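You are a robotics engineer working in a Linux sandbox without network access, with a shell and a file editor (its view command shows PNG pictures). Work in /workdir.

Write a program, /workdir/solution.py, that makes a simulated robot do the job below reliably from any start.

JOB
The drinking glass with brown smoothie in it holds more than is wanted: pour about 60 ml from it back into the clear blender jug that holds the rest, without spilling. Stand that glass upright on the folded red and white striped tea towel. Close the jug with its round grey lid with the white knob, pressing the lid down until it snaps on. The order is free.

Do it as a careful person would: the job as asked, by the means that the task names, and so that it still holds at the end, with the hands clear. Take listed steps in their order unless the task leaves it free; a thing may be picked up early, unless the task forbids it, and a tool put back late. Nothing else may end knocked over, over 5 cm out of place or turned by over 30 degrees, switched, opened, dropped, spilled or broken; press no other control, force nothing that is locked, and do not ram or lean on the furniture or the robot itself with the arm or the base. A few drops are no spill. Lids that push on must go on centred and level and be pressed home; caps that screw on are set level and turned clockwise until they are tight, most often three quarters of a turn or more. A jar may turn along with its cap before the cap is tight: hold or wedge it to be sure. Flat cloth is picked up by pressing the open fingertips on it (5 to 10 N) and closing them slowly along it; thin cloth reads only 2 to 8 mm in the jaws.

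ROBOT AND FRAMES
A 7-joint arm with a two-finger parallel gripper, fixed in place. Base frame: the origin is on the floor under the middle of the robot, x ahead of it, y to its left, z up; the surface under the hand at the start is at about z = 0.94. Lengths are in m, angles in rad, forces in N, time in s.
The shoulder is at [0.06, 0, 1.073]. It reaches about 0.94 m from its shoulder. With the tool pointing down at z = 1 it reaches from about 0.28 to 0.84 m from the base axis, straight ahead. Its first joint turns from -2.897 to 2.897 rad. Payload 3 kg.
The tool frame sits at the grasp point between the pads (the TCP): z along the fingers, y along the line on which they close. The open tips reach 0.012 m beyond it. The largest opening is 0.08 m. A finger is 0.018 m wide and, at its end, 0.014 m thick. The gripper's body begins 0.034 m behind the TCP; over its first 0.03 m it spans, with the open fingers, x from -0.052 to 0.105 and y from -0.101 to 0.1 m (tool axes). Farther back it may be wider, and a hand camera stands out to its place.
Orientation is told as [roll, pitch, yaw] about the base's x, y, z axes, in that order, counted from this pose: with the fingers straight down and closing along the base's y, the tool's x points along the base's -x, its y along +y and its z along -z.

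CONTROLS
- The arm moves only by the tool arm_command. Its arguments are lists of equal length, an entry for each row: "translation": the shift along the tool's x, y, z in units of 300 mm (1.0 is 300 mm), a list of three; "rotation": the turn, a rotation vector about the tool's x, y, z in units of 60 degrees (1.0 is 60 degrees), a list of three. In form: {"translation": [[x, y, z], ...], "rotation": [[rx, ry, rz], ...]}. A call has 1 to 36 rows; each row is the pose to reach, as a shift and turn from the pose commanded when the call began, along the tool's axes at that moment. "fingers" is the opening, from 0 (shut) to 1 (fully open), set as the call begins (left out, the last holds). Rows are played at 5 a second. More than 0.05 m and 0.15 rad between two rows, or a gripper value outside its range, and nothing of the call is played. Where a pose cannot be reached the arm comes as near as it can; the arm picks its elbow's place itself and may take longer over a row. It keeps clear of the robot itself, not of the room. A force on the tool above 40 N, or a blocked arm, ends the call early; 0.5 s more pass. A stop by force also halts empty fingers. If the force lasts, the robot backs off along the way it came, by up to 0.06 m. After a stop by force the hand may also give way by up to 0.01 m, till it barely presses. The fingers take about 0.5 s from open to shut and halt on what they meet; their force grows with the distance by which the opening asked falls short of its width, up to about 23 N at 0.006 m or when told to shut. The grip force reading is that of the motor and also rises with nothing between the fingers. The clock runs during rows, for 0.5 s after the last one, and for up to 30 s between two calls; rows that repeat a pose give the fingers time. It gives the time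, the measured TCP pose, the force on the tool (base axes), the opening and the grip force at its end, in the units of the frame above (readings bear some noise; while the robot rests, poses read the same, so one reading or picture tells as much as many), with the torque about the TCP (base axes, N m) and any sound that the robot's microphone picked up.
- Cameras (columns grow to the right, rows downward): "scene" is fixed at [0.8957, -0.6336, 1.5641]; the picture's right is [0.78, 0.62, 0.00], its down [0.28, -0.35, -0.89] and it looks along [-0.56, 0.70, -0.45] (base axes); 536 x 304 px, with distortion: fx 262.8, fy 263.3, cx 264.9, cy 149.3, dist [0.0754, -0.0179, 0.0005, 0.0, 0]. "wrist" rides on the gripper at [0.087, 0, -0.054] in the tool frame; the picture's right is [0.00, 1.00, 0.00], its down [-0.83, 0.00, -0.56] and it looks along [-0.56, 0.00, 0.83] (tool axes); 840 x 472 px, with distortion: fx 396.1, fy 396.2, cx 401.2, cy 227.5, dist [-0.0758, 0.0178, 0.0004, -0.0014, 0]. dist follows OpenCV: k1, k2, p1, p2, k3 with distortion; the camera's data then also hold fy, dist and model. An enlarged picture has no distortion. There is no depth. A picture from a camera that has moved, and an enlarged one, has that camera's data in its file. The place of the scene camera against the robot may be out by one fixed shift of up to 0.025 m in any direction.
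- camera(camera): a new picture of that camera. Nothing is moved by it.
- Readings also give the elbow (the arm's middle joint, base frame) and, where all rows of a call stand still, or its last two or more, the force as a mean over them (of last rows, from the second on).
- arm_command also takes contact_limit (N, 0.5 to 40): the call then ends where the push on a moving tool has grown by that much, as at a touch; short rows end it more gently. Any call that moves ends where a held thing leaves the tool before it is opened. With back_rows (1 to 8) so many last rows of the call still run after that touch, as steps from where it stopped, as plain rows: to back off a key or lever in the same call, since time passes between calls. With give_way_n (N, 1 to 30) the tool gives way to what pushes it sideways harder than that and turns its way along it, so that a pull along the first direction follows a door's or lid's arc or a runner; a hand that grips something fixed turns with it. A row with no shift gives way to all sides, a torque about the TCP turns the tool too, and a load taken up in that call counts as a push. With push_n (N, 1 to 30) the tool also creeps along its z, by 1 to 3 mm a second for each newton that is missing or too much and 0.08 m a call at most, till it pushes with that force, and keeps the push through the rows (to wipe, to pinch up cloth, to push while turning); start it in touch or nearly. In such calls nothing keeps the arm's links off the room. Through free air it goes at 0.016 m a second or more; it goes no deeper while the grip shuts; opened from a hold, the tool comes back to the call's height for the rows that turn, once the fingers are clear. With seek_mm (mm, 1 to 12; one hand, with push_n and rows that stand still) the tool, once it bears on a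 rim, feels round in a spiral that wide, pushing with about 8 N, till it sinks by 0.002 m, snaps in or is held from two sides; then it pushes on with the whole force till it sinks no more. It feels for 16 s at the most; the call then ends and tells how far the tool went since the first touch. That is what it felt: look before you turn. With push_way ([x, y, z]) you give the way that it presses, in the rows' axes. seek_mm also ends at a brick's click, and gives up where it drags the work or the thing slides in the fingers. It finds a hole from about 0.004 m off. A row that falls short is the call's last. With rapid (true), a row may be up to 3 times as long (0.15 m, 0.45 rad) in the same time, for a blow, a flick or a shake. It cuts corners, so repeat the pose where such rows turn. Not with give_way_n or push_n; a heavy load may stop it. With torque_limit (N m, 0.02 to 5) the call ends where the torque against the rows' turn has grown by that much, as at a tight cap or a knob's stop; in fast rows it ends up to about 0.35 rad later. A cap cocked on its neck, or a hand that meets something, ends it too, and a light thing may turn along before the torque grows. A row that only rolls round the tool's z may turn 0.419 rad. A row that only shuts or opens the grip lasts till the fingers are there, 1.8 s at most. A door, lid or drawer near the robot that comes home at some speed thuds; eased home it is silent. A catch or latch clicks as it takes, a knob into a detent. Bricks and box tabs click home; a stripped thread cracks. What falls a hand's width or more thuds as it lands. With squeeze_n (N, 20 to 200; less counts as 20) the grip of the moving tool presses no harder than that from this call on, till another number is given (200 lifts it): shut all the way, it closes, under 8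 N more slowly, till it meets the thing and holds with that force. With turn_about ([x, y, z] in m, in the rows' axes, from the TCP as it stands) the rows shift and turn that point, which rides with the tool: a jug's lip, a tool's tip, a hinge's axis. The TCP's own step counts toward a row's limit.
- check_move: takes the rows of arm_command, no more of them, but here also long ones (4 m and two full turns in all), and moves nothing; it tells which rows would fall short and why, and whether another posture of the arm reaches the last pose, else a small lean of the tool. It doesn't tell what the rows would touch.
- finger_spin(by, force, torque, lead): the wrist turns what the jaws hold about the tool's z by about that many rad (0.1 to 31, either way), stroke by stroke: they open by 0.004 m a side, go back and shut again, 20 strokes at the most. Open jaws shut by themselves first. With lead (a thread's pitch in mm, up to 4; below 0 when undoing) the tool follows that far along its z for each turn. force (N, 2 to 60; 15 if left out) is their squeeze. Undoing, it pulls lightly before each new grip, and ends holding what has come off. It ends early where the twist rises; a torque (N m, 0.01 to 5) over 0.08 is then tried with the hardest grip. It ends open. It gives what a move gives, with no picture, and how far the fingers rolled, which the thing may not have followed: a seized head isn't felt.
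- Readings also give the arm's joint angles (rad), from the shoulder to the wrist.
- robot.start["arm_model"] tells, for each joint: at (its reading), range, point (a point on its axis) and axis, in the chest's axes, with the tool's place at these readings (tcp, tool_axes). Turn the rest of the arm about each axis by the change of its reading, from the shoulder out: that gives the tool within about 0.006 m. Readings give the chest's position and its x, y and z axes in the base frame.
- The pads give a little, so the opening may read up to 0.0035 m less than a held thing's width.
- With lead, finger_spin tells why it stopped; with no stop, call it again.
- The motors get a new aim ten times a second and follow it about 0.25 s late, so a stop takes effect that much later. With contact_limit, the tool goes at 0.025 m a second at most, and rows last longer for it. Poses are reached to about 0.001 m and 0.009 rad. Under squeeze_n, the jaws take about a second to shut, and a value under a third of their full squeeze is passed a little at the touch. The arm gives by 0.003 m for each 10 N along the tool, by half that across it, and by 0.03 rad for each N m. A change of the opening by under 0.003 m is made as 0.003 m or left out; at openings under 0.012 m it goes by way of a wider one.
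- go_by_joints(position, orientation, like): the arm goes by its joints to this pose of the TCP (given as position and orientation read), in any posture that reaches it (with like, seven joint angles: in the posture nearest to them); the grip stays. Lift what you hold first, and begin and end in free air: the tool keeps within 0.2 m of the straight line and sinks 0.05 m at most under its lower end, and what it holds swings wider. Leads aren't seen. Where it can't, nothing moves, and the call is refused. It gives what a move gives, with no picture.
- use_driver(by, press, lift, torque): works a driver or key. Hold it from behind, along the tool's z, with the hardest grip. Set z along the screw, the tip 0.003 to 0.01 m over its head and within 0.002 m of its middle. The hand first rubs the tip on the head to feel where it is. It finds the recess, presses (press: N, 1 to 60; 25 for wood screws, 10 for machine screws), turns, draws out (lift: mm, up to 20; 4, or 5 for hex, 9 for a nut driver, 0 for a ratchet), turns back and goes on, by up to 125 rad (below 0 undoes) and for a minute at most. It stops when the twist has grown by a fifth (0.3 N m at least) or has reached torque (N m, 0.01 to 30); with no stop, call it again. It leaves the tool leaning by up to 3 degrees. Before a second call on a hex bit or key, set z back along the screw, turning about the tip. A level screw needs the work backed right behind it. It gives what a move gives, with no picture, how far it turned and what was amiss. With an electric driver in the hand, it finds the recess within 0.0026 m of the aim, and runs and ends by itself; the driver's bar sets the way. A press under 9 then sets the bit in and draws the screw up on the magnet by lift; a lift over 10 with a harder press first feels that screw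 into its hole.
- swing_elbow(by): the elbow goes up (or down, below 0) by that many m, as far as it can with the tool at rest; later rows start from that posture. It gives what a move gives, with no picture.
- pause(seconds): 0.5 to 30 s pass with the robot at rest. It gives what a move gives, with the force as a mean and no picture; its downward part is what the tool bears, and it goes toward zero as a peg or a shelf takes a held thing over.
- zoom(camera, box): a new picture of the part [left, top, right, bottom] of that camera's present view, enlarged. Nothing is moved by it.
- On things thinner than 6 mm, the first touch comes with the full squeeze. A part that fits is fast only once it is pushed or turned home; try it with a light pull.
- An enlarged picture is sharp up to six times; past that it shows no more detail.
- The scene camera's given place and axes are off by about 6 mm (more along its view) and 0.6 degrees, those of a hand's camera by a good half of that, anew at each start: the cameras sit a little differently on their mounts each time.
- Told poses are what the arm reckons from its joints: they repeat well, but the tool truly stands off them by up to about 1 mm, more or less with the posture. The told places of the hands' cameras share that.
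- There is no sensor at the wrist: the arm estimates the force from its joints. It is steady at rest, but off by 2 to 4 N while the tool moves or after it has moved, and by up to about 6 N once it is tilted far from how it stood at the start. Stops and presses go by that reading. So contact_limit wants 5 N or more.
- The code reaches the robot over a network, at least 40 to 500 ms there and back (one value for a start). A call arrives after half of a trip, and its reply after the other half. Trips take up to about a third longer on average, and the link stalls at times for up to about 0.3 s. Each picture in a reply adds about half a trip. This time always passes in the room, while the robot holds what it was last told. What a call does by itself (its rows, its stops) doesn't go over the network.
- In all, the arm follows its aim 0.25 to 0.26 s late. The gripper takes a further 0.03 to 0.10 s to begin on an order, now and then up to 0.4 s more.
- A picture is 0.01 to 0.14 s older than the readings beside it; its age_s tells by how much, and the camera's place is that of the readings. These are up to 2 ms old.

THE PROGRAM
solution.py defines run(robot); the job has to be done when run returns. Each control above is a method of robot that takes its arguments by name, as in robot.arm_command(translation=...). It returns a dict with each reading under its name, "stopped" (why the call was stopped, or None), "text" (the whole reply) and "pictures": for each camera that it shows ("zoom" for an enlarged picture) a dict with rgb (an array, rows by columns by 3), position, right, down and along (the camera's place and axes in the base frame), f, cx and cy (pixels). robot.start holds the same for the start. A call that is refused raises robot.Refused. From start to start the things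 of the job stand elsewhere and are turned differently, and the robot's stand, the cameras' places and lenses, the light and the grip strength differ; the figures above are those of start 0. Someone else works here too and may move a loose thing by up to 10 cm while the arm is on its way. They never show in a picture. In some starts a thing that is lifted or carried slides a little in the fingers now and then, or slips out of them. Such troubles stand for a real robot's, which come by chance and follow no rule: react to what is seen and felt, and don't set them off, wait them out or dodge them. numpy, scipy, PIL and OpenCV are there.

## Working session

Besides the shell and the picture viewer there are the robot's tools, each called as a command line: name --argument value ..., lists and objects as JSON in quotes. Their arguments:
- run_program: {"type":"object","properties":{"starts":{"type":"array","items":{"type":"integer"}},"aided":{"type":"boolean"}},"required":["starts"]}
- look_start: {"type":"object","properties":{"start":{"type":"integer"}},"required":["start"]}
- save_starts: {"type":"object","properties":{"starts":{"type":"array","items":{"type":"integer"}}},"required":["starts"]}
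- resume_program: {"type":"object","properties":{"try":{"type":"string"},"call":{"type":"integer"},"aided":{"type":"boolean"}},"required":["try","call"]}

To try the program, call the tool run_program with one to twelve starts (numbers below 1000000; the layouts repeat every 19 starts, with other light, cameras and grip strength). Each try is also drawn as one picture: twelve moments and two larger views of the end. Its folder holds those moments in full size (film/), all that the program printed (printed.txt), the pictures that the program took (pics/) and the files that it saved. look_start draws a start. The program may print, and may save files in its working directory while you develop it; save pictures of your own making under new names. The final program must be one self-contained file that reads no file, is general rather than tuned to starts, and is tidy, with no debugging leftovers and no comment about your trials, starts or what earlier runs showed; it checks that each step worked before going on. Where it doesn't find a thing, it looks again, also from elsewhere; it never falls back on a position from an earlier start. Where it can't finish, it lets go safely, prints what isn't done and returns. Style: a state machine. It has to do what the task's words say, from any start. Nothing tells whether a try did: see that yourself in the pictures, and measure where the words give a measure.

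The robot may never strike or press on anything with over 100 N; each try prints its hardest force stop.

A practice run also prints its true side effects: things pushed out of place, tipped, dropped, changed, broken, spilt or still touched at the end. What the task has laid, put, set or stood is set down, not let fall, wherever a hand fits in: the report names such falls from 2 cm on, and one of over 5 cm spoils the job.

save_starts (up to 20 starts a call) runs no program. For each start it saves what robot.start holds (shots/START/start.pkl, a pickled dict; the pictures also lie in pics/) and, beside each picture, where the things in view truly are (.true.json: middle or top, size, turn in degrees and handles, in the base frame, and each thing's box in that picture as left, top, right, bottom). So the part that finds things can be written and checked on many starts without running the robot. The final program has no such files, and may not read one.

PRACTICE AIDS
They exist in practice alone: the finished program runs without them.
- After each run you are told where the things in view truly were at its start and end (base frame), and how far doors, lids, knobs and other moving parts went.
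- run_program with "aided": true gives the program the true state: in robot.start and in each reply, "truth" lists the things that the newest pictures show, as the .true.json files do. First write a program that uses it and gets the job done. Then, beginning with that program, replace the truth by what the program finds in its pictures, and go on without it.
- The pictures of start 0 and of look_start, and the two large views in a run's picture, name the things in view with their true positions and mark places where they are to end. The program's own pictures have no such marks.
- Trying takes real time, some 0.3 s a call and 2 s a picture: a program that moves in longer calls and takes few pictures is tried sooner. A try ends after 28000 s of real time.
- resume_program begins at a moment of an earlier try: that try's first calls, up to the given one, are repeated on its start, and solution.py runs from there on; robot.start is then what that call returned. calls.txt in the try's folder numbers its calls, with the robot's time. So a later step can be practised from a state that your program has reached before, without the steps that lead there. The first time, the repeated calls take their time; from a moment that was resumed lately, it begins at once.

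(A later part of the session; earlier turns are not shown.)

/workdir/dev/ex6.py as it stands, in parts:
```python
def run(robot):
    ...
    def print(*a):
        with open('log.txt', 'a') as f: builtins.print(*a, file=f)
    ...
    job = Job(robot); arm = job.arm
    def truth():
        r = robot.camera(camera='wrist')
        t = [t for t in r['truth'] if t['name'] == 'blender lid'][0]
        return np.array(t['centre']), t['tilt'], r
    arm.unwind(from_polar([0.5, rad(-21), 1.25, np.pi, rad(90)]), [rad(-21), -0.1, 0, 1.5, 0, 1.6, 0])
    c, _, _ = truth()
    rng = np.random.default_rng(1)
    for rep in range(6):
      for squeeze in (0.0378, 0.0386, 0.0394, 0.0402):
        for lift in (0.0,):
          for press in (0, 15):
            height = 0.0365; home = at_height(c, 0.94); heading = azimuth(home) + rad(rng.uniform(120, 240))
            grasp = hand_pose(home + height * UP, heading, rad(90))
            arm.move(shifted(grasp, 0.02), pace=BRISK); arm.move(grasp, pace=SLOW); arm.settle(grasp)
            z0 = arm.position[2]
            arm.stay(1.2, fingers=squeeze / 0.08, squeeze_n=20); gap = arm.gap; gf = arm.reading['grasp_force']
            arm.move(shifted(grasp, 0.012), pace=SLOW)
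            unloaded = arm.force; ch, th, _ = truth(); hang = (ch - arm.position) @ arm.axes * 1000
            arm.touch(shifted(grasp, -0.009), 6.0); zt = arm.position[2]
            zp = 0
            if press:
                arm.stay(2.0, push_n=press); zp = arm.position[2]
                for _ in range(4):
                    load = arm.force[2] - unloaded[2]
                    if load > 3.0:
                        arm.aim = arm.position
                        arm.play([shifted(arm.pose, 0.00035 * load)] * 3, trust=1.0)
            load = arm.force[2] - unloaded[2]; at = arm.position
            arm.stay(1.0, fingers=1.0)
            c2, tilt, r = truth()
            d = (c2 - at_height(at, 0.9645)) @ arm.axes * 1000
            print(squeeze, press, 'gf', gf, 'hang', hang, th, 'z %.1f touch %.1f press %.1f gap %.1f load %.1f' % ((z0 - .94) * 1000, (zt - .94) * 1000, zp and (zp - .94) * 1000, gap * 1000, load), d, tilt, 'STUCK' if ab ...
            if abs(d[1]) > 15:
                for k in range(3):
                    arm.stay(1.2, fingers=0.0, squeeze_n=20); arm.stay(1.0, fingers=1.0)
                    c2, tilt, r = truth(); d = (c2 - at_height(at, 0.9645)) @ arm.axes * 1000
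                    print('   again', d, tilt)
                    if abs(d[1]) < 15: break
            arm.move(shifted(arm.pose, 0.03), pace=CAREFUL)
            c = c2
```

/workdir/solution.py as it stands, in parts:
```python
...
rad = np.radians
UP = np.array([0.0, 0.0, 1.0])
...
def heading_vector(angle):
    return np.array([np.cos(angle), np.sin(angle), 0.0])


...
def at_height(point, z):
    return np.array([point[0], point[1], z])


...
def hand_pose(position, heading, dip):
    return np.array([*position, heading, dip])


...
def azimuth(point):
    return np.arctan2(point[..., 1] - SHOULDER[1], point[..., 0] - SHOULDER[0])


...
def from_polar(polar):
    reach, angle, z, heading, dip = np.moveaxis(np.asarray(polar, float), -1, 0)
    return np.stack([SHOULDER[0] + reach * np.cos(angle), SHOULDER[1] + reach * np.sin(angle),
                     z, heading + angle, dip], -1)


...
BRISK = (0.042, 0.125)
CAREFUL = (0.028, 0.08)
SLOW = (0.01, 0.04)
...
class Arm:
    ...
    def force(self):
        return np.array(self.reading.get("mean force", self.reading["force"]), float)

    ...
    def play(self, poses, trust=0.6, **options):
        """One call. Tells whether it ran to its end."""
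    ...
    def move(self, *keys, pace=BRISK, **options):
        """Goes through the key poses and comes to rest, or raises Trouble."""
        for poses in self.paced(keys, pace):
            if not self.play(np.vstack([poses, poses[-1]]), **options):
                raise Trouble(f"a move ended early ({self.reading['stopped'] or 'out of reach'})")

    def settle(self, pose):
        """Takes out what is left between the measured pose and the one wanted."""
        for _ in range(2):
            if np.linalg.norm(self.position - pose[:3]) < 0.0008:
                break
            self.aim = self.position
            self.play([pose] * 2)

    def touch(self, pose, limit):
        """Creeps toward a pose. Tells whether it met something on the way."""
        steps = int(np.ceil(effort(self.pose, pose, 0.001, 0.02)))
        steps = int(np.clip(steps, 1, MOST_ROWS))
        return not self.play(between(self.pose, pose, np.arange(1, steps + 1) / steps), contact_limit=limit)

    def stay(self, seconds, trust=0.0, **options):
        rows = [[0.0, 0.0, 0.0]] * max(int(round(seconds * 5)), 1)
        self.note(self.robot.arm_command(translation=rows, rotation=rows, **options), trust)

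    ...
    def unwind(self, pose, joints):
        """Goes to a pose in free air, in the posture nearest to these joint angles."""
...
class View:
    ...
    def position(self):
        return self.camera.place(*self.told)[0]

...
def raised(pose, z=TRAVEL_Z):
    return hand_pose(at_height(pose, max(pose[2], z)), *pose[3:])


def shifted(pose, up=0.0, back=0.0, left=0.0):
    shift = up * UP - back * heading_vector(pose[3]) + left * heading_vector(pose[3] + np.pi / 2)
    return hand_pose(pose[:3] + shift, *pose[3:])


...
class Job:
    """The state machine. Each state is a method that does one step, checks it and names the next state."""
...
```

run_program --starts '[53]' --aided true

```text
start 53: the program ran to its end; ended at 1044 s after 532 calls; force stops 1, the hardest at 40 N; side effects: none; picture: runs/021_start53/film.png
truly, at the start (base frame, m): patterned glass middle [0.807, 0.081, 0.997], turned 114.0 degrees; blender jug middle [0.615, 0.381, 1.063], turned -101.0 degrees; folded tea towel middle [0.38, 0.096, 0.948], turned 58.0 degrees
truly, at the end (base frame, m): patterned glass middle [0.807, 0.081, 0.997], turned 114.0 degrees; blender jug middle [0.615, 0.381, 1.063], turned -101.0 degrees; folded tea towel middle [0.38, 0.096, 0.948], turned 58.0 degrees; blender lid middle [0.628, -0.224, 0.964], turned -100.0 degrees; spinach leaf middle [0.621, -0.341, 0.959], turned 18.0 degrees; spinach leaf middle [0.618, -0.406, 0.959], turned 37.0 degrees; spinach leaf middle [0.546, -0.375, 0.96], turned -103.0 degrees; jabuticaba berry middle [0.764, -0.394, 0.957], turned 146.0 degrees; jabuticaba berry middle [0.783, -0.378, 0.957], turned 98.0 degrees; wooden board middle [0.585, -0.438, 0.948], turned -92.0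 degrees; spinach leaf middle [0.633, -0.453, 0.96], turned -129.0 degrees; berry dish middle [0.785, -0.405, 0.96], turned -90.0 degrees; jabuticaba berry middle [0.784, -0.408, 0.956], turned -88.0 degrees; jabuticaba berry middle [0.803, -0.389, 0.956], turned 52.0 degrees; jabuticaba berry middle [0.765, -0.425, 0.956], turned -167.0 degrees; jabuticaba berry middle [0.785, -0.434, 0.957], turned -41.0 degrees
```

```bash
cd /workdir && grep -v again runs/021_start53/log.txt | sort -k1,1 -k2,2 | sed -e 's/press //' -e 's/load.*\[/[/' | cut -c1-130
```

```text
0.0378 0 gf 13.2 hang [-0.1  0.5 10.3] 0 z 36.0 touch 34.8 0.0 gap 37.4 [ 0.  -0.1  0.5] 0 
0.0378 0 gf 13.6 hang [-0.6  0.3 10.2] 0 z 36.6 touch 35.3 0.0 gap 37.8 [-0.8  0.4  0.5] 0 
0.0378 0 gf 13.7 hang [ 0.1  0.1 11. ] 1 z 36.5 touch 35.5 0.0 gap 37.8 [ -0.1 -19.   -0.4] 1 STUCK
0.0378 0 gf 2.0 hang [-0.5  0.3 10.5] 0 z 36.7 touch 34.1 0.0 gap 38.1 [ 0.2 -0.2  0.5] 0 
0.0378 0 gf 9.5 hang [ 0.9  0.3 11.2] 0 z 36.5 touch 35.2 0.0 gap 37.8 [0.3 0.3 0.5] 0 
0.0378 0 gf 9.5 hang [ 0.9 -0.2 10.9] 1 z 36.3 touch 35.1 0.0 gap 37.8 [ 0.9 -0.   0.5] 0 
0.0378 15 gf 10.3 hang [-0.1 -0.6 10.5] 0 z 36.3 touch 35.4 34.5 gap 37.8 [0.3 0.3 0.5] 0 
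0.0378 15 gf 2.2 hang [-0.3 -0.2 11.1] 0 z 36.1 touch 34.1 33.9 gap 37.8 [-0.6  0.1  0.5] 0 
0.0378 15 gf 2.4 hang [-0.1  0.1 11.1] 0 z 36.2 touch 34.2 34.1 gap 37.8 [-0.8 -0.4  0.5] 0 
0.0378 15 gf 8.0 hang [-0.1 -0.  10.3] 0 z 36.9 touch 35.1 34.2 gap 37.8 [0.3 0.2 0.5] 0 
0.0378 15 gf 8.9 hang [ 0.1 -0.6 10.4] 0 z 36.5 touch 35.3 34.0 gap 37.8 [ 0.3 -0.2  0.5] 0 
0.0378 15 gf 9.2 hang [ 0.3  0.4 10. ] 0 z 36.3 touch 34.5 34.2 gap 37.8 [ 0.5 -1.3  0.5] 0 
0.0386 0 gf 0.1 hang [-0.3 -0.5 10.3] 0 z 36.1 touch 34.4 0.0 gap 40.0 [-0.1 -0.2  0.5] 0 
0.0386 0 gf 10.7 hang [ 0.2  0.  10.9] 0 z 36.4 touch 35.1 0.0 gap 37.8 [0.4 0.1 0.5] 0 
0.0386 0 gf 10.8 hang [ 0.  -0.  10.4] 1 z 36.8 touch 35.4 0.0 gap 37.4 [ -0.8 -17.6   0.4] 0 STUCK
0.0386 0 gf 8.0 hang [ 0.3 -0.3 10.7] 1 z 36.6 touch 34.9 0.0 gap 37.8 [ 0.2 -0.1  0.5] 0 
0.0386 0 gf 8.1 hang [-0.   0.1 10.2] 0 z 36.6 touch 35.0 0.0 gap 37.8 [0.2 0.  0.5] 0 
0.0386 0 gf 9.7 hang [-0.1 -0.1 10.1] 0 z 36.5 touch 34.8 0.0 gap 37.8 [-0.3  0.   0.5] 0 
0.0386 15 gf 0.1 hang [-1.  -0.5 11.1] 0 z 36.7 touch 35.2 34.2 gap 40.0 [-1.2 -0.7  0.5] 0 
0.0386 15 gf 11.3 hang [-0.3  0.1 10.9] 0 z 36.7 touch 34.8 34.4 gap 37.4 [-0.6 -0.9  0.5] 0 
0.0386 15 gf 12.4 hang [-0.1  0.3 10.6] 0 z 36.4 touch 34.9 34.8 gap 37.8 [0.7 0.5 0.5] 0 
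0.0386 15 gf 2.3 hang [ 0.   0.4 11.8] 1 z 36.5 touch 34.0 33.9 gap 38.4 [-0.1 -1.2  0.5] 0 
0.0386 15 gf 8.8 hang [ 0.  -0.2 11. ] 0 z 36.8 touch 35.0 34.2 gap 37.4 [-0.   0.   0.5] 0 
0.0386 15 gf 9.3 hang [-0.2  0.1 10.6] 0 z 36.6 touch 35.1 34.3 gap 37.8 [-0.7  1.   0.5] 0 
0.0394 0 gf 0.0 hang [-0.   0.  10.2] 0 z 36.7 touch 33.9 0.0 gap 40.6 [ 0.3 -0.1  0.5] 0 
0.0394 0 gf 0.2 hang [-0.3  1.1 10.7] 1 z 36.7 touch 35.4 0.0 gap 40.3 [-0.5 20.8 -0.5] 0 STUCK
0.0394 0 gf 0.5 hang [ 0.1 -0.4 11.6] 0 z 36.4 touch 34.1 0.0 gap 39.4 [ 0.6 -2.8  0.5] 0 
0.0394 0 gf 1.2 hang [ 0.4  0.1 11.9] 0 z 36.4 touch 34.2 0.0 gap 39.7 [ 0.9 -1.9  0.5] 0 
0.0394 0 gf 1.3 hang [ 0.2 -0.2 11.7] 0 z 36.1 touch 34.0 0.0 gap 39.4 [ 0.2 -1.8  0.5] 0 
0.0394 0 gf 1.8 hang [ 0.4 -0.2 11.4] 0 z 36.6 touch 34.0 0.0 gap 39.7 [ 0.3 -0.7  0.5] 0 
0.0394 15 gf 0.1 hang [ 0.3 -0.1 11.3] 0 z 36.8 touch 35.2 34.2 gap 41.0 [0.6 0.1 0.5] 0 
0.0394 15 gf 1.0 hang [-0.4  0.6 11.3] 0 z 36.0 touch 34.1 34.0 gap 39.0 [0.1 0.1 0.5] 0 
0.0394 15 gf 1.7 hang [-0.4  0.6 12. ] 0 z 36.4 touch 34.1 34.1 gap 39.4 [-1.  -0.2  0.5] 0 
0.0394 15 gf 2.4 hang [ 0.4 -0.5 12.3] 0 z 36.6 touch 34.4 34.2 gap 39.7 [-0.2 -0.   0.5] 0 
0.0394 15 gf 26.6 hang [-0.3  0.  11. ] 0 z 37.1 touch 35.2 35.2 gap 37.4 [-1.3  0.2  0.5] 0 
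0.0394 15 gf 7.5 hang [ 0.7  0.  10.4] 0 z 36.9 touch 35.2 34.2 gap 37.8 [0.4 0.4 0.5] 0 
0.0402 0 gf 0.0 hang [-0.3 -0.3 12.6] 0 z 36.6 touch 34.1 0.0 gap 40.6 [ 0.4 -1.9  0.5] 0 
0.0402 0 gf 0.1 hang [-0.2  0.1 11.5] 0 z 36.4 touch 34.1 0.0 gap 40.6 [-0.1  1.5  0.5] 0 
0.0402 0 gf 0.2 hang [-0.2  0.  12.3] 0 z 36.4 touch 34.1 0.0 gap 40.6 [ 0.5 -0.5  0.5] 0 
0.0402 0 gf 0.2 hang [-0.8  0.5 12.7] 0 z 36.5 touch 34.2 0.0 gap 40.3 [-0.2  1.1  0.5] 0 
0.0402 0 gf 0.9 hang [ 1.2  0.1 11.7] 0 z 36.1 touch 34.3 0.0 gap 40.0 [0.9 1.5 0.5] 0 
0.0402 0 gf 1.3 hang [ 0.2  0.  11.7] 0 z 36.6 touch 34.1 0.0 gap 40.3 [ 0.5 -1.   0.5] 0 
0.0402 15 gf 0.0 hang [-0.6  0.2 11.4] 0 z 36.9 touch 33.9 33.8 gap 41.3 [-0.9 -2.   0.5] 0 
0.0402 15 gf 0.1 hang [-0.4  0.3 12.4] 0 z 36.4 touch 34.4 34.2 gap 40.0 [-0.3 -2.8  0.5] 0 
0.0402 15 gf 1.0 hang [ 0.1 -0.2 12. ] 0 z 36.9 touch 33.9 33.9 gap 40.3 [ 0.  -0.1  0.5] 0 
0.0402 15 gf 1.1 hang [-0.1  0.5 12.8] 0 z 36.7 touch 34.0 34.0 gap 40.3 [-0.3  0.6  0.5] 0 
0.0402 15 gf 1.1 hang [-0.5  0.2 11.6] 0 z 36.4 touch 34.3 34.1 gap 40.0 [-0.5  5.4  0.5] 0 
0.0402 15 gf 2.7 hang [-1.2  0.  11.5] 0 z 36.8 touch 34.0 33.9 gap 38.4 [-1.   0.5  0.5] 0 
```

```bash
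cd /workdir && python3 - <<'E'
s=open('dev/ex6.py').read()
s=s.replace("for rep in range(6):","for rep in range(4):").replace("for squeeze in (0.0378, 0.0386, 0.0394, 0.0402):","for squeeze in (20, 200):").replace("for lift in (0.0,):","for height in (0.033, 0.034, 0.035):").replace("height = 0.0365; ","")
s=s.replace("fingers=squeeze / 0.08, squeeze_n=20","fingers=0.0, squeeze_n=squeeze").replace("print(squeeze, press, 'gf', gf,","print(squeeze, height, press, 'gf', gf, 'F', fz,").replace("gf = arm.reading['grasp_force']","gf = arm.reading['grasp_force']; fz = arm.force[2].round(1)")
open('dev/ex6.py','w').write(s)
E
cat src/*.py dev/ex6.py | grep -v '#D$' > solution.py; grep -n 'stopped' runs/021_start53/calls.txt | grep -i '40 N' | head -3 | cut -c1-250
```

```text
(no output)
```

run_program --starts '[53]' --aided true

```text
start 53: the program ran to its end; ended at 1033 s after 564 calls; force stops 6, the hardest at 40 N; side effects: none; picture: runs/022_start53/film.png
truly, at the start (base frame, m): patterned glass middle [0.807, 0.081, 0.997], turned 114.0 degrees; blender jug middle [0.615, 0.381, 1.063], turned -101.0 degrees; folded tea towel middle [0.38, 0.096, 0.948], turned 58.0 degrees
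truly, at the end (base frame, m): patterned glass middle [0.807, 0.081, 0.997], turned 114.0 degrees; blender jug middle [0.615, 0.381, 1.063], turned -101.0 degrees; folded tea towel middle [0.38, 0.096, 0.948], turned 58.0 degrees; blender lid middle [0.612, -0.254, 0.964], turned -85.0 degrees; spinach leaf middle [0.616, -0.358, 0.959], turned 15.0 degrees; spinach leaf middle [0.611, -0.423, 0.959], turned 34.0 degrees; spinach leaf middle [0.541, -0.388, 0.96], turned -105.0 degrees; wooden board middle [0.578, -0.451, 0.948], turned -94.0 degrees; spinach leaf middle [0.627, -0.468, 0.96], turned -132.0 degrees; berry dish middle [0.785, -0.405, 0.96], turned -90.0 degrees; jabuticaba berry middle [0.765, -0.425, 0.956], turned -167.0 degrees; jabuticaba berry middle [0.785, -0.434, 0.957], turned -41.0 degrees; spinach leaf middle [0.546, -0.512, 0.958], turned -128.0 degrees; spinach leaf middle [0.606, -0.557, 0.96], turned 10.0 degrees
```

```bash
cd /workdir && grep -v again runs/022_start53/log.txt | sort -k2,2 -k1,1 -k3,3 | sed -e 's/press //' -e 's/load.*\[/[/' -e 's/hang \[[^]]* \([0-9.]*\) *\]/h \1/' | cut -c1-130
```

```text
20 0.033 0 gf 0.3 F 9.3 h 21.9 0 z 34.2 touch 34.0 0.0 gap 46.7 [0.7 0.1 0.5] 0 
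20 0.033 0 gf 17.3 F 8.8 h  0 z 34.1 touch 34.4 0.0 gap 37.8 [ 0.4 -0.3  0.5] 0 
20 0.033 0 gf 17.4 F 8.7 h 10.1 0 z 34.2 touch 34.2 0.0 gap 37.4 [-0.2  0.6  0.5] 0 
20 0.033 0 gf 20.4 F 8.2 h 10.1 0 z 34.1 touch 34.1 0.0 gap 37.4 [ 0.4 -0.7  0.5] 0 
20 0.033 15 gf 16.8 F 8.9 h 9.7 0 z 34.2 touch 34.1 34.0 gap 37.4 [-0.3 -0.2  0.5] 0 
20 0.033 15 gf 16.9 F 8.6 h 9.7 0 z 33.9 touch 34.1 34.1 gap 37.4 [-0.1 -0.2  0.5] 0 
20 0.033 15 gf 17.1 F 8.8 h 10.1 0 z 34.1 touch 34.0 34.0 gap 37.8 [-1.2 -2.6  0.5] 0 
20 0.033 15 gf 17.4 F 8.6 h 9.6 0 z 34.1 touch 34.1 34.1 gap 37.8 [ 0.3 -0.3  0.5] 0 
200 0.033 0 gf 34.8 F 6.6 h 9.6 0 z 34.1 touch 34.5 0.0 gap 37.4 [0.2 0.7 0.5] 0 
200 0.033 0 gf 35.1 F 8.0 h 9.8 0 z 34.2 touch 34.8 0.0 gap 37.4 [-0.1 -0.3  0.5] 0 
200 0.033 0 gf 35.2 F 7.7 h 9.7 1 z 34.0 touch 34.5 0.0 gap 37.1 [0.8 0.4 0.5] 0 
200 0.033 0 gf 35.4 F 7.9 h 9.7 0 z 34.1 touch 34.5 0.0 gap 37.4 [0.7 0.2 0.5] 0 
200 0.033 15 gf 0.1 F 9.5 h 21.3 0 z 34.0 touch 34.1 34.0 gap 71.7 [-0.9 -1.3  0.5] 0 
200 0.033 15 gf 0.5 F 9.4 h  0 z 34.3 touch 34.2 34.2 gap 58.6 [ 0.7 -0.1  0.5] 0 
200 0.033 15 gf 35.3 F 8.4 h 9.4 0 z 34.1 touch 34.5 34.3 gap 37.4 [0.1 3.  0.5] 0 
200 0.033 15 gf 5.0 F 10.9 h 21.1 0 z 34.3 touch 34.2 34.2 gap 63.4 [ -0.  -12.8   0.5] 0 STUCK
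20 0.034 0 gf 17.3 F 1.6 h 9.8 0 z 34.1 touch 34.3 0.0 gap 37.8 [-0.9  0.2  0.5] 0 
20 0.034 0 gf 17.5 F 2.4 h 9.4 0 z 34.2 touch 34.1 0.0 gap 37.4 [ 0.2 -1.   0.5] 0 
20 0.034 0 gf 17.5 F 3.2 h 9.6 0 z 34.3 touch 34.2 0.0 gap 37.4 [-1.1 -0.1  0.5] 0 
20 0.034 0 gf 17.8 F 3.9 h 10.4 0 z 34.2 touch 34.3 0.0 gap 37.8 [-0.5  0.4  0.5] 0 
20 0.034 15 gf 17.4 F 0.7 h  0 z 34.2 touch 34.1 34.0 gap 37.4 [  4.5 -13.5   0.5] 0 STUCK
20 0.034 15 gf 17.4 F 1.4 h 9.7 0 z 34.2 touch 34.2 34.2 gap 37.4 [-0.3  0.4  0.5] 0 
20 0.034 15 gf 17.5 F 3.1 h 9.5 0 z 34.1 touch 34.1 34.0 gap 37.8 [0.3 0.8 0.5] 0 
20 0.034 15 gf 17.8 F 1.8 h 9.9 0 z 34.0 touch 34.6 34.5 gap 37.4 [0.1 0.3 0.5] 0 
200 0.034 0 gf 34.6 F 2.6 h 9.9 0 z 34.1 touch 34.7 0.0 gap 37.4 [-0.1  0.2  0.5] 0 
200 0.034 0 gf 34.9 F 1.9 h 9.3 0 z 34.4 touch 34.4 0.0 gap 37.1 [-0.  -0.5  0.5] 0 
200 0.034 0 gf 35.0 F 0.6 h 9.8 0 z 34.1 touch 34.1 0.0 gap 37.4 [-0.  -1.   0.5] 0 
200 0.034 0 gf 35.0 F 1.3 h 9.7 0 z 34.5 touch 34.7 0.0 gap 37.4 [-0.1  0.2  0.5] 0 
200 0.034 15 gf 0.0 F 4.4 h 22.6 0 z 34.0 touch 34.1 34.0 gap 59.8 [-0.3  0.   0.5] 0 
200 0.034 15 gf 34.7 F 1.1 h 9.6 0 z 34.2 touch 34.5 34.3 gap 37.4 [ 0.1 -0.5  0.5] 0 
200 0.034 15 gf 35.1 F 3.5 h 10.3 0 z 34.1 touch 34.2 34.2 gap 37.1 [0.2 0.2 0.5] 0 
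200 0.034 15 gf 35.2 F 3.2 h 10.4 0 z 34.3 touch 34.6 34.6 gap 37.4 [0.1 0.2 0.5] 0 
20 0.035 0 gf 16.8 F 1.5 h 10.3 0 z 35.4 touch 35.6 0.0 gap 37.4 [  0.7 -15.5   0.4] 0 STUCK
20 0.035 0 gf 17.2 F 0.6 h 11.6 0 z 35.2 touch 35.3 0.0 gap 37.4 [-0.2  0.2  0.5] 0 
20 0.035 0 gf 17.4 F 1.7 h  0 z 35.0 touch 34.7 0.0 gap 37.4 [-0.  -0.1  0.5] 0 
20 0.035 0 gf 17.8 F 1.7 h 10.4 0 z 34.6 touch 34.7 0.0 gap 37.8 [ 0.4 -0.2  0.5] 0 
20 0.035 15 gf 17.5 F 0.5 h 10.7 0 z 34.9 touch 35.0 34.9 gap 37.8 [-0.3  0.4  0.5] 0 
20 0.035 15 gf 17.6 F 1.6 h 10.1 0 z 35.1 touch 35.2 35.1 gap 37.8 [-1.2  5.7  0.5] 0 
20 0.035 15 gf 17.6 F 1.6 h 10.4 0 z 34.5 touch 34.8 34.7 gap 37.4 [-0.9  0.   0.5] 0 
20 0.035 15 gf 17.7 F 0.7 h 10.3 0 z 34.7 touch 34.7 34.6 gap 37.8 [0.  0.2 0.5] 0 
200 0.035 0 gf 34.5 F 0.9 h 10.6 0 z 34.9 touch 34.8 0.0 gap 37.4 [0.  0.5 0.5] 0 
200 0.035 0 gf 34.5 F 1.8 h  0 z 35.1 touch 35.3 0.0 gap 37.1 [-0.1 21.1 -0.4] 0 STUCK
200 0.035 0 gf 34.9 F 1.5 h 10.2 0 z 35.3 touch 35.0 0.0 gap 37.1 [0.5 0.3 0.5] 0 
200 0.035 0 gf 34.9 F 1.8 h 10.6 0 z 34.9 touch 35.1 0.0 gap 37.1 [-0.1  0.3  0.5] 0 
200 0.035 15 gf 34.6 F 1.0 h 10.7 0 z 35.1 touch 35.3 35.3 gap 37.4 [0.7 0.2 0.5] 0 
200 0.035 15 gf 35.1 F 2.2 h 10.6 0 z 35.3 touch 35.4 35.3 gap 37.4 [ 0.9 -1.4  0.5] 0 
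200 0.035 15 gf 35.3 F 1.5 h 10.3 0 z 34.9 touch 35.3 35.1 gap 37.4 [-0.  -1.3  0.5] 0 
200 0.035 15 gf 35.6 F 1.9 h 10.2 1 z 34.6 touch 34.9 34.8 gap 37.4 [ 0.7 -0.1  0.5] 0 
```

```bash
cd /workdir && cat > dev/ex6.py <<'E'

def run(robot):
    import builtins
    def print(*a):
        with open('log.txt', 'a') as f: builtins.print(*a, file=f)
    np.set_printoptions(suppress=True, precision=1, linewidth=200)
    job = Job(robot); arm = job.arm
    def truth():
        r = robot.camera(camera='wrist')
        t = [t for t in r['truth'] if t['name'] == 'blender lid'][0]
        return np.array(t['centre']), t['tilt'], r
    arm.unwind(from_polar([0.5, rad(-21), 1.25, np.pi, rad(90)]), [rad(-21), -0.1, 0, 1.5, 0, 1.6, 0])
    c, _, _ = truth()
    rng = np.random.default_rng(1)
    z = lambda: round((arm.position[2] - .94) * 1000, 1)
    for rep in range(8):
      for squeeze in (20, 200):
        for mode in 'ab':
          for loose in (0.042, 0.046):
            home = at_height(c, 0.94); heading = azimuth(home) + rad(rng.uniform(120, 240))
            grasp = hand_pose(home + 0.0368 * UP, heading, rad(90))
            arm.move(shifted(grasp, 0.02), pace=BRISK); arm.move(grasp, pace=SLOW); arm.settle(grasp)
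            arm.stay(1.2, fingers=0.0, squeeze_n=squeeze)
            arm.move(shifted(grasp, 0.006), pace=SLOW)
            unloaded = arm.force
            arm.touch(shifted(grasp, -0.009), 6.0); zt = z()
            if mode == 'a':
                arm.stay(0.6, fingers=loose / 0.08); arm.stay(2.0, push_n=15)
            else:
                arm.stay(2.0, push_n=15); arm.stay(1.0, fingers=loose / 0.08, push_n=15)
            zp, gap, stop = z(), arm.gap, arm.reading['stopped']
            for _ in range(4):
                load = arm.force[2] - unloaded[2]
                if load > 3.0:
                    arm.aim = arm.position
                    arm.play([shifted(arm.pose, 0.00035 * load + 0.001)] * 3, trust=1.0)
            zr = z(); load = arm.force[2] - unloaded[2]; at = arm.position
            arm.stay(1.0, fingers=1.0)
            c2, tilt, r = truth()
            d = (c2 - at_height(at, 0.9645)) @ arm.axes * 1000
            print(mode, loose, squeeze, zt, zp, zr, round(gap * 1000, 1), round(load, 1), round(d[1]), 'STUCK' if abs(d[1]) > 8 else '', stop or '')
            if abs(d[1]) > 15:
                for k in range(5):
                    arm.stay(1.2, fingers=0.0, squeeze_n=20); arm.stay(1.0, fingers=1.0)
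                    c2, tilt, r = truth(); d = (c2 - at_height(at, 0.9645)) @ arm.axes * 1000
                    if abs(d[1]) < 15: break
            arm.move(shifted(arm.pose, 0.03), pace=CAREFUL)
            c = c2
E
cat src/*.py dev/ex6.py | grep -v '#D$' > solution.py
```

```text
(no output)
```

run_program --starts '[53]' --aided true

```text
start 53: the program ran to its end; ended at 1542 s after 794 calls; force stops 15, the hardest at 40 N; side effects: none; picture: runs/023_start53/film.png
truly, at the start (base frame, m): patterned glass middle [0.807, 0.081, 0.997], turned 114.0 degrees; blender jug middle [0.615, 0.381, 1.063], turned -101.0 degrees; folded tea towel middle [0.38, 0.096, 0.948], turned 58.0 degrees
truly, at the end (base frame, m): patterned glass middle [0.807, 0.081, 0.997], turned 114.0 degrees; blender jug middle [0.615, 0.381, 1.063], turned -101.0 degrees; folded tea towel middle [0.38, 0.096, 0.948], turned 58.0 degrees; blender lid middle [0.646, -0.242, 0.964], turned -86.0 degrees; spinach leaf middle [0.62, -0.347, 0.959], turned 16.0 degrees; spinach leaf middle [0.616, -0.412, 0.959], turned 36.0 degrees; spinach leaf middle [0.544, -0.38, 0.96], turned -104.0 degrees; jabuticaba berry middle [0.764, -0.394, 0.957], turned 146.0 degrees; berry dish middle [0.785, -0.405, 0.96], turned -90.0 degrees; wooden board middle [0.582, -0.444, 0.948], turned -93.0 degrees; jabuticaba berry middle [0.784, -0.408, 0.956], turned -88.0 degrees; jabuticaba berry middle [0.765, -0.425, 0.956], turned -167.0 degrees; spinach leaf middle [0.631, -0.459, 0.96], turned -131.0 degrees; jabuticaba berry middle [0.785, -0.434, 0.957], turned -41.0 degrees; jabuticaba berry middle [0.806, -0.418, 0.957], turned 1.0 degrees; spinach leaf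 middle [0.551, -0.503, 0.958], turned -127.0 degrees
```

```bash
cd /workdir && sort runs/023_start53/log.txt | cut -c1-90 | paste - -
```

```text
a 0.042 20 34.7 33.8 35.6 41.6 2.1 0  	a 0.042 20 35.3 34.0 35.8 42.2 0.8 0  
a 0.042 20 35.3 34.1 36.1 42.2 1.5 0  	a 0.042 20 35.4 33.9 35.8 41.6 2.1 0  
a 0.042 20 35.5 34.0 34.2 42.2 1.4 -2  	a 0.042 20 35.5 34.0 35.0 41.6 0.1 -2  
a 0.042 20 35.5 35.2 36.6 41.6 0.8 -21 STUCK 	a 0.042 20 35.6 34.1 34.9 41.9 0.7 -1  
a 0.042 200 33.9 33.7 33.8 42.9 1.5 1  	a 0.042 200 34.4 34.1 35.0 42.2 1.2 0  
a 0.042 200 34.5 34.1 34.2 42.2 1.6 4  	a 0.042 200 34.9 34.0 35.3 42.2 0.1 1  
a 0.042 200 35.3 34.0 34.1 42.2 1.0 0  	a 0.042 200 35.3 34.0 36.0 42.2 1.1 -2  
a 0.042 200 35.4 34.1 35.0 42.2 1.8 0  	a 0.042 200 35.7 34.0 35.2 42.2 0.9 0  
a 0.046 20 34.5 34.0 36.2 45.4 2.2 0  	a 0.046 20 34.8 34.1 35.5 45.4 1.6 0  
a 0.046 20 34.9 34.0 36.2 45.8 1.9 0  	a 0.046 20 35.0 33.9 35.2 45.4 1.2 0  
a 0.046 20 35.0 34.0 35.2 45.4 2.0 -1  	a 0.046 20 35.2 34.2 36.1 45.4 1.2 0  
a 0.046 20 35.3 34.1 35.0 45.4 2.0 0  	a 0.046 20 35.3 34.2 35.0 46.7 1.4 -1  
a 0.046 200 34.7 34.0 35.2 46.4 0.4 0  	a 0.046 200 34.8 34.2 35.4 46.1 0.9 0  
a 0.046 200 35.3 34.9 36.4 46.1 0.6 21 STUCK 	a 0.046 200 35.4 34.1 35.2 46.4 2.3 4  
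a 0.046 200 35.4 34.1 35.6 46.1 2.0 -1  	a 0.046 200 35.5 34.0 35.7 46.4 2.3 -3  
a 0.046 200 35.6 34.0 35.2 46.1 2.3 -5  	a 0.046 200 36.0 35.1 36.3 46.1 1.5 21 STUCK 
b 0.042 20 34.3 34.0 34.0 41.6 -0.1 -1  stopped in row 1: the force on the tool passed its	b 0.042 20 34.5 34.0 34.0 42.2 1.1 0  stopped in row 1: the force on the tool passed its l
b 0.042 20 34.5 34.1 48.4 46.4 2.0 0  stopped in row 2: the force on the tool passed its l	b 0.042 20 34.7 34.1 34.1 41.6 1.3 -2  stopped in row 1: the force on the tool passed its 
b 0.042 20 34.9 33.8 35.2 41.6 1.2 2  	b 0.042 20 34.9 34.2 35.1 41.6 1.2 -2  
b 0.042 20 35.3 34.0 34.9 42.2 0.7 -1  	b 0.042 20 35.4 34.2 35.1 42.6 1.4 0  
b 0.042 200 34.6 34.2 34.2 42.2 1.7 3  stopped in row 1: the force on the tool passed its 	b 0.042 200 35.1 34.3 34.3 42.2 2.1 2  stopped in row 1: the force on the tool passed its 
b 0.042 200 35.4 34.9 36.0 42.2 1.6 -19 STUCK 	b 0.042 200 35.5 34.2 46.3 41.9 0.8 1  stopped in row 2: the force on the tool passed its 
b 0.042 200 35.5 35.0 36.5 41.9 1.8 21 STUCK 	b 0.042 200 35.6 35.1 35.9 42.2 1.8 21 STUCK 
b 0.042 200 35.8 35.0 37.8 42.2 0.7 -19 STUCK 	b 0.042 200 35.8 35.2 36.3 42.2 2.1 -21 STUCK 
b 0.046 20 34.7 34.1 36.8 46.4 0.8 0  stopped in row 2: the force on the tool passed its l	b 0.046 20 34.9 34.0 35.0 47.4 1.2 0  
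b 0.046 20 35.2 33.9 33.9 45.4 1.3 -1  stopped in row 1: the force on the tool passed its 	b 0.046 20 35.2 34.2 34.2 46.4 2.1 -1  stopped in row 1: the force on the tool passed its 
b 0.046 20 35.3 34.0 34.0 46.4 1.4 -1  stopped in row 1: the force on the tool passed its 	b 0.046 20 35.4 34.1 36.2 45.8 0.6 0  
b 0.046 20 35.5 34.0 35.8 45.8 1.1 0  	b 0.046 20 35.5 35.2 36.2 46.4 2.0 21 STUCK 
b 0.046 200 34.4 34.0 34.2 46.1 0.2 -2  	b 0.046 200 34.5 34.0 35.0 47.4 1.4 0  
b 0.046 200 34.6 34.2 34.2 42.2 1.8 0  stopped in row 1: the force on the tool passed its 	b 0.046 200 34.6 34.4 34.4 46.4 3.0 -3  stopped in row 1: the force on the tool passed its
b 0.046 200 34.8 34.2 35.8 47.0 1.1 0  	b 0.046 200 35.3 35.3 36.4 46.1 1.2 -22 STUCK 
b 0.046 200 35.5 34.0 35.1 47.4 2.1 -4  	b 0.046 200 35.6 34.8 36.1 45.8 2.3 -20 STUCK 
```

```bash
cd /workdir && cat > dev/ex7.py <<'E'

def run(robot):
    import builtins
    def print(*a):
        with open('log.txt', 'a') as f: builtins.print(*a, file=f)
    np.set_printoptions(suppress=True, precision=1, linewidth=200)
    job = Job(robot); arm = job.arm
    def truth(name='blender lid'):
        r = robot.camera(camera='wrist')
        t = [t for t in r['truth'] if t['name'] == name][0]
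        return np.array(t['centre']), t['tilt'], t
    j = [t for t in robot.start['truth'] if t['name'] == 'blender jug'][0]
    jug = at_height(j['centre'], 0.94) + 0.023 * heading_vector(rad(j['yaw']))
    arm.unwind(from_polar([0.5, rad(-21), 1.25, np.pi, rad(90)]), [rad(-21), -0.1, 0, 1.5, 0, 1.6, 0])
    c, _, _ = truth()
    grasp = hand_pose(at_height(c, 0.94) + 0.0368 * UP, azimuth(c) + np.pi, rad(90))
    arm.move(shifted(grasp, 0.05)); arm.move(grasp, pace=SLOW); arm.settle(grasp); arm.stay(1.2, fingers=0.0, squeeze_n=20)
    seat = hand_pose(jug + (0.235 + 0.036) * UP, azimuth(jug) + np.pi, rad(90))
    arm.move(raised(grasp), shifted(seat, 0.05)); arm.move(shifted(seat, 0.012), pace=SLOW); arm.settle(shifted(seat, 0.012))
    rng = np.random.default_rng(1)
    z = lambda: round((arm.position[2] - 1.175) * 1000, 1)
    c = at_height(jug, 1.199)
    for n in range(60):
        squeeze = (20, 200)[n % 2]
        if n:
            grasp = hand_pose(at_height(c, 1.175 + 0.0365), azimuth(c) + rad(rng.uniform(120, 240)), rad(90))
            arm.move(shifted(grasp, 0.02), pace=BRISK); arm.move(grasp, pace=SLOW); arm.settle(grasp)
        unloaded = arm.force
        if n: arm.stay(1.2, fingers=0.0, squeeze_n=squeeze)
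        else: arm.touch(shifted(seat, -0.009), 6.0)
        arm.stay(2.0, push_n=15 if n else 22); zp = z()
        for _ in range(4):
            load = arm.force[2] - unloaded[2]
            if load > 3.0:
                arm.aim = arm.position
                arm.play([shifted(arm.pose, 0.00035 * load)] * 3, trust=1.0)
        at = arm.position
        arm.stay(1.0, fingers=1.0); stop = arm.reading['stopped']; F = (arm.force - unloaded) @ arm.axes
        c2, tilt, r = truth()
        d = (c2 - at) @ arm.axes * 1000
        print(squeeze, zp, round(F[1], 1), round(d[1]), tilt, 'STUCK' if abs(d[1]) > 8 else '', stop or '', arm.sounds); arm.sounds = ''
        if abs(d[1]) > 15 and tilt > 0:
            for k in range(5):
                arm.stay(1.2, fingers=0.0, squeeze_n=20); arm.stay(1.0, fingers=1.0)
                c2, tilt, r = truth(); d = (c2 - at) @ arm.axes * 1000; print('  again', round(d[1]), tilt)
                if abs(d[1]) < 15: break
        arm.move(shifted(arm.pose, 0.03), pace=CAREFUL)
        c = c2
E
cat src/*.py dev/ex7.py | grep -v '#D$' > solution.py
```

```text
(no output)
```

run_program --starts '[48]' --aided true

```text
start 48: the program ran to its end; ended at 1004 s after 554 calls; force stops 1, the hardest at 47 N; side effects: none; picture: runs/024_start48/film.png
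truly, at the start (base frame, m): patterned glass middle [0.817, 0.04, 0.997], turned -153.0 degrees; blender jug middle [0.547, 0.137, 1.063], turned 99.0 degrees; folded tea towel middle [0.436, -0.234, 0.948], turned -78.0 degrees
truly, at the end (base frame, m): patterned glass middle [0.817, 0.04, 0.997], turned -153.0 degrees; blender jug middle [0.513, 0.105, 1.063], turned 98.0 degrees; folded tea towel middle [0.436, -0.234, 0.948], turned -78.0 degrees; blender lid middle [0.51, 0.128, 1.199], turned 27.0 degrees; banana middle [0.825, 0.29, 1.024], turned -90.0 degrees; banana middle [0.854, 0.239, 1.026], turned -90.0 degrees; banana middle [0.836, 0.247, 0.981], turned -90.0 degrees; drive coupling middle [0.6, 0.525, 1.081], turned to 0.0 degrees (shut 0.0, open 360.0); pulse button middle [0.503, 0.49, 0.986], slid to -0.0 (shut 0.0, open 0.004)
truly, parts that move: drive coupling turns from 0 (shut) to 360 (open) degrees: 0 at the start, 0 to 0 on the way, 0 at the end; pulse button slides from 0 (shut) to 4 (open) mm: -0 at the start, -0 to -0 on the way, -0 at the end; blender speed dial turns from 0 (shut) to 135 (open) degrees: 0 at the start, 0 to 0 on the way, 0 at the end
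```

```bash
cd /workdir && cat runs/024_start48/log.txt | cut -c1-60 | paste - - - -
```

```text
20 35.2 -0.1 0 0   snap	200 36.1 1.2 -1 0   popsnap	20 36.4 -0.1 0 0   	200 37.0 0.8 0 0   
20 36.7 -1.0 0 0   	200 36.8 -0.7 -2 0   	20 36.1 -0.1 0 0   	200 37.0 -1.3 3 0   
20 36.7 -0.2 -1 0   	200 36.1 -0.0 0 0   	20 36.2 -0.4 -1 0   	200 36.1 2.4 0 0   
20 36.7 0.1 0 0   	200 35.4 -0.9 0 0   pop	20 35.9 -0.1 0 0   snap	200 36.4 3.9 -20 0 STUCK  
20 36.1 -1.3 0 0   	200 36.4 0.4 0 0   	20 36.3 -1.6 0 0   	200 37.0 -0.7 20 0 STUCK  
20 36.4 -0.4 0 0   popsnap	200 35.8 0.5 0 0   	20 36.1 -0.2 0 0   	200 36.3 0.9 0 0   
20 36.6 1.3 0 0   	200 36.9 -1.6 10 0 STUCK  pop	20 35.9 -1.0 0 0   snap	200 36.5 -0.0 -1 0   
20 36.2 -1.9 0 0   	200 36.8 0.3 0 0   	20 35.7 -0.9 0 0   	200 36.7 0.3 0 0   
20 36.7 0.7 -9 0 STUCK  	200 36.8 0.4 0 0   	20 36.5 -1.5 0 0   	200 36.5 1.0 0 0   
20 36.0 1.5 0 0   	200 36.7 0.3 3 0   	20 36.6 0.6 -1 0   	200 36.4 0.0 -1 0   
20 36.2 -0.4 0 0   	200 36.9 0.5 -8 0   	20 36.7 0.1 0 0   	200 36.7 0.8 0 0   
20 36.8 1.3 -8 0   pop	200 36.6 -0.1 2 0   	20 35.8 -1.0 0 0   snap	200 36.4 2.1 0 0   
20 36.1 0.3 0 0   	200 36.5 -0.2 0 0   	20 36.3 0.9 0 0   	200 36.9 -2.9 20 0 STUCK  
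20 36.1 0.8 0 0   pop	200 35.7 1.9 -21 0 STUCK  snap	20 35.0 -0.5 0 0   popsnap	200 35.6 1.0 -15 0 STUCK  
20 35.3 0.1 0 0   	200 35.9 0.6 0 0   	20 35.5 0.5 0 0   	200 35.9 0.4 0 0   
```

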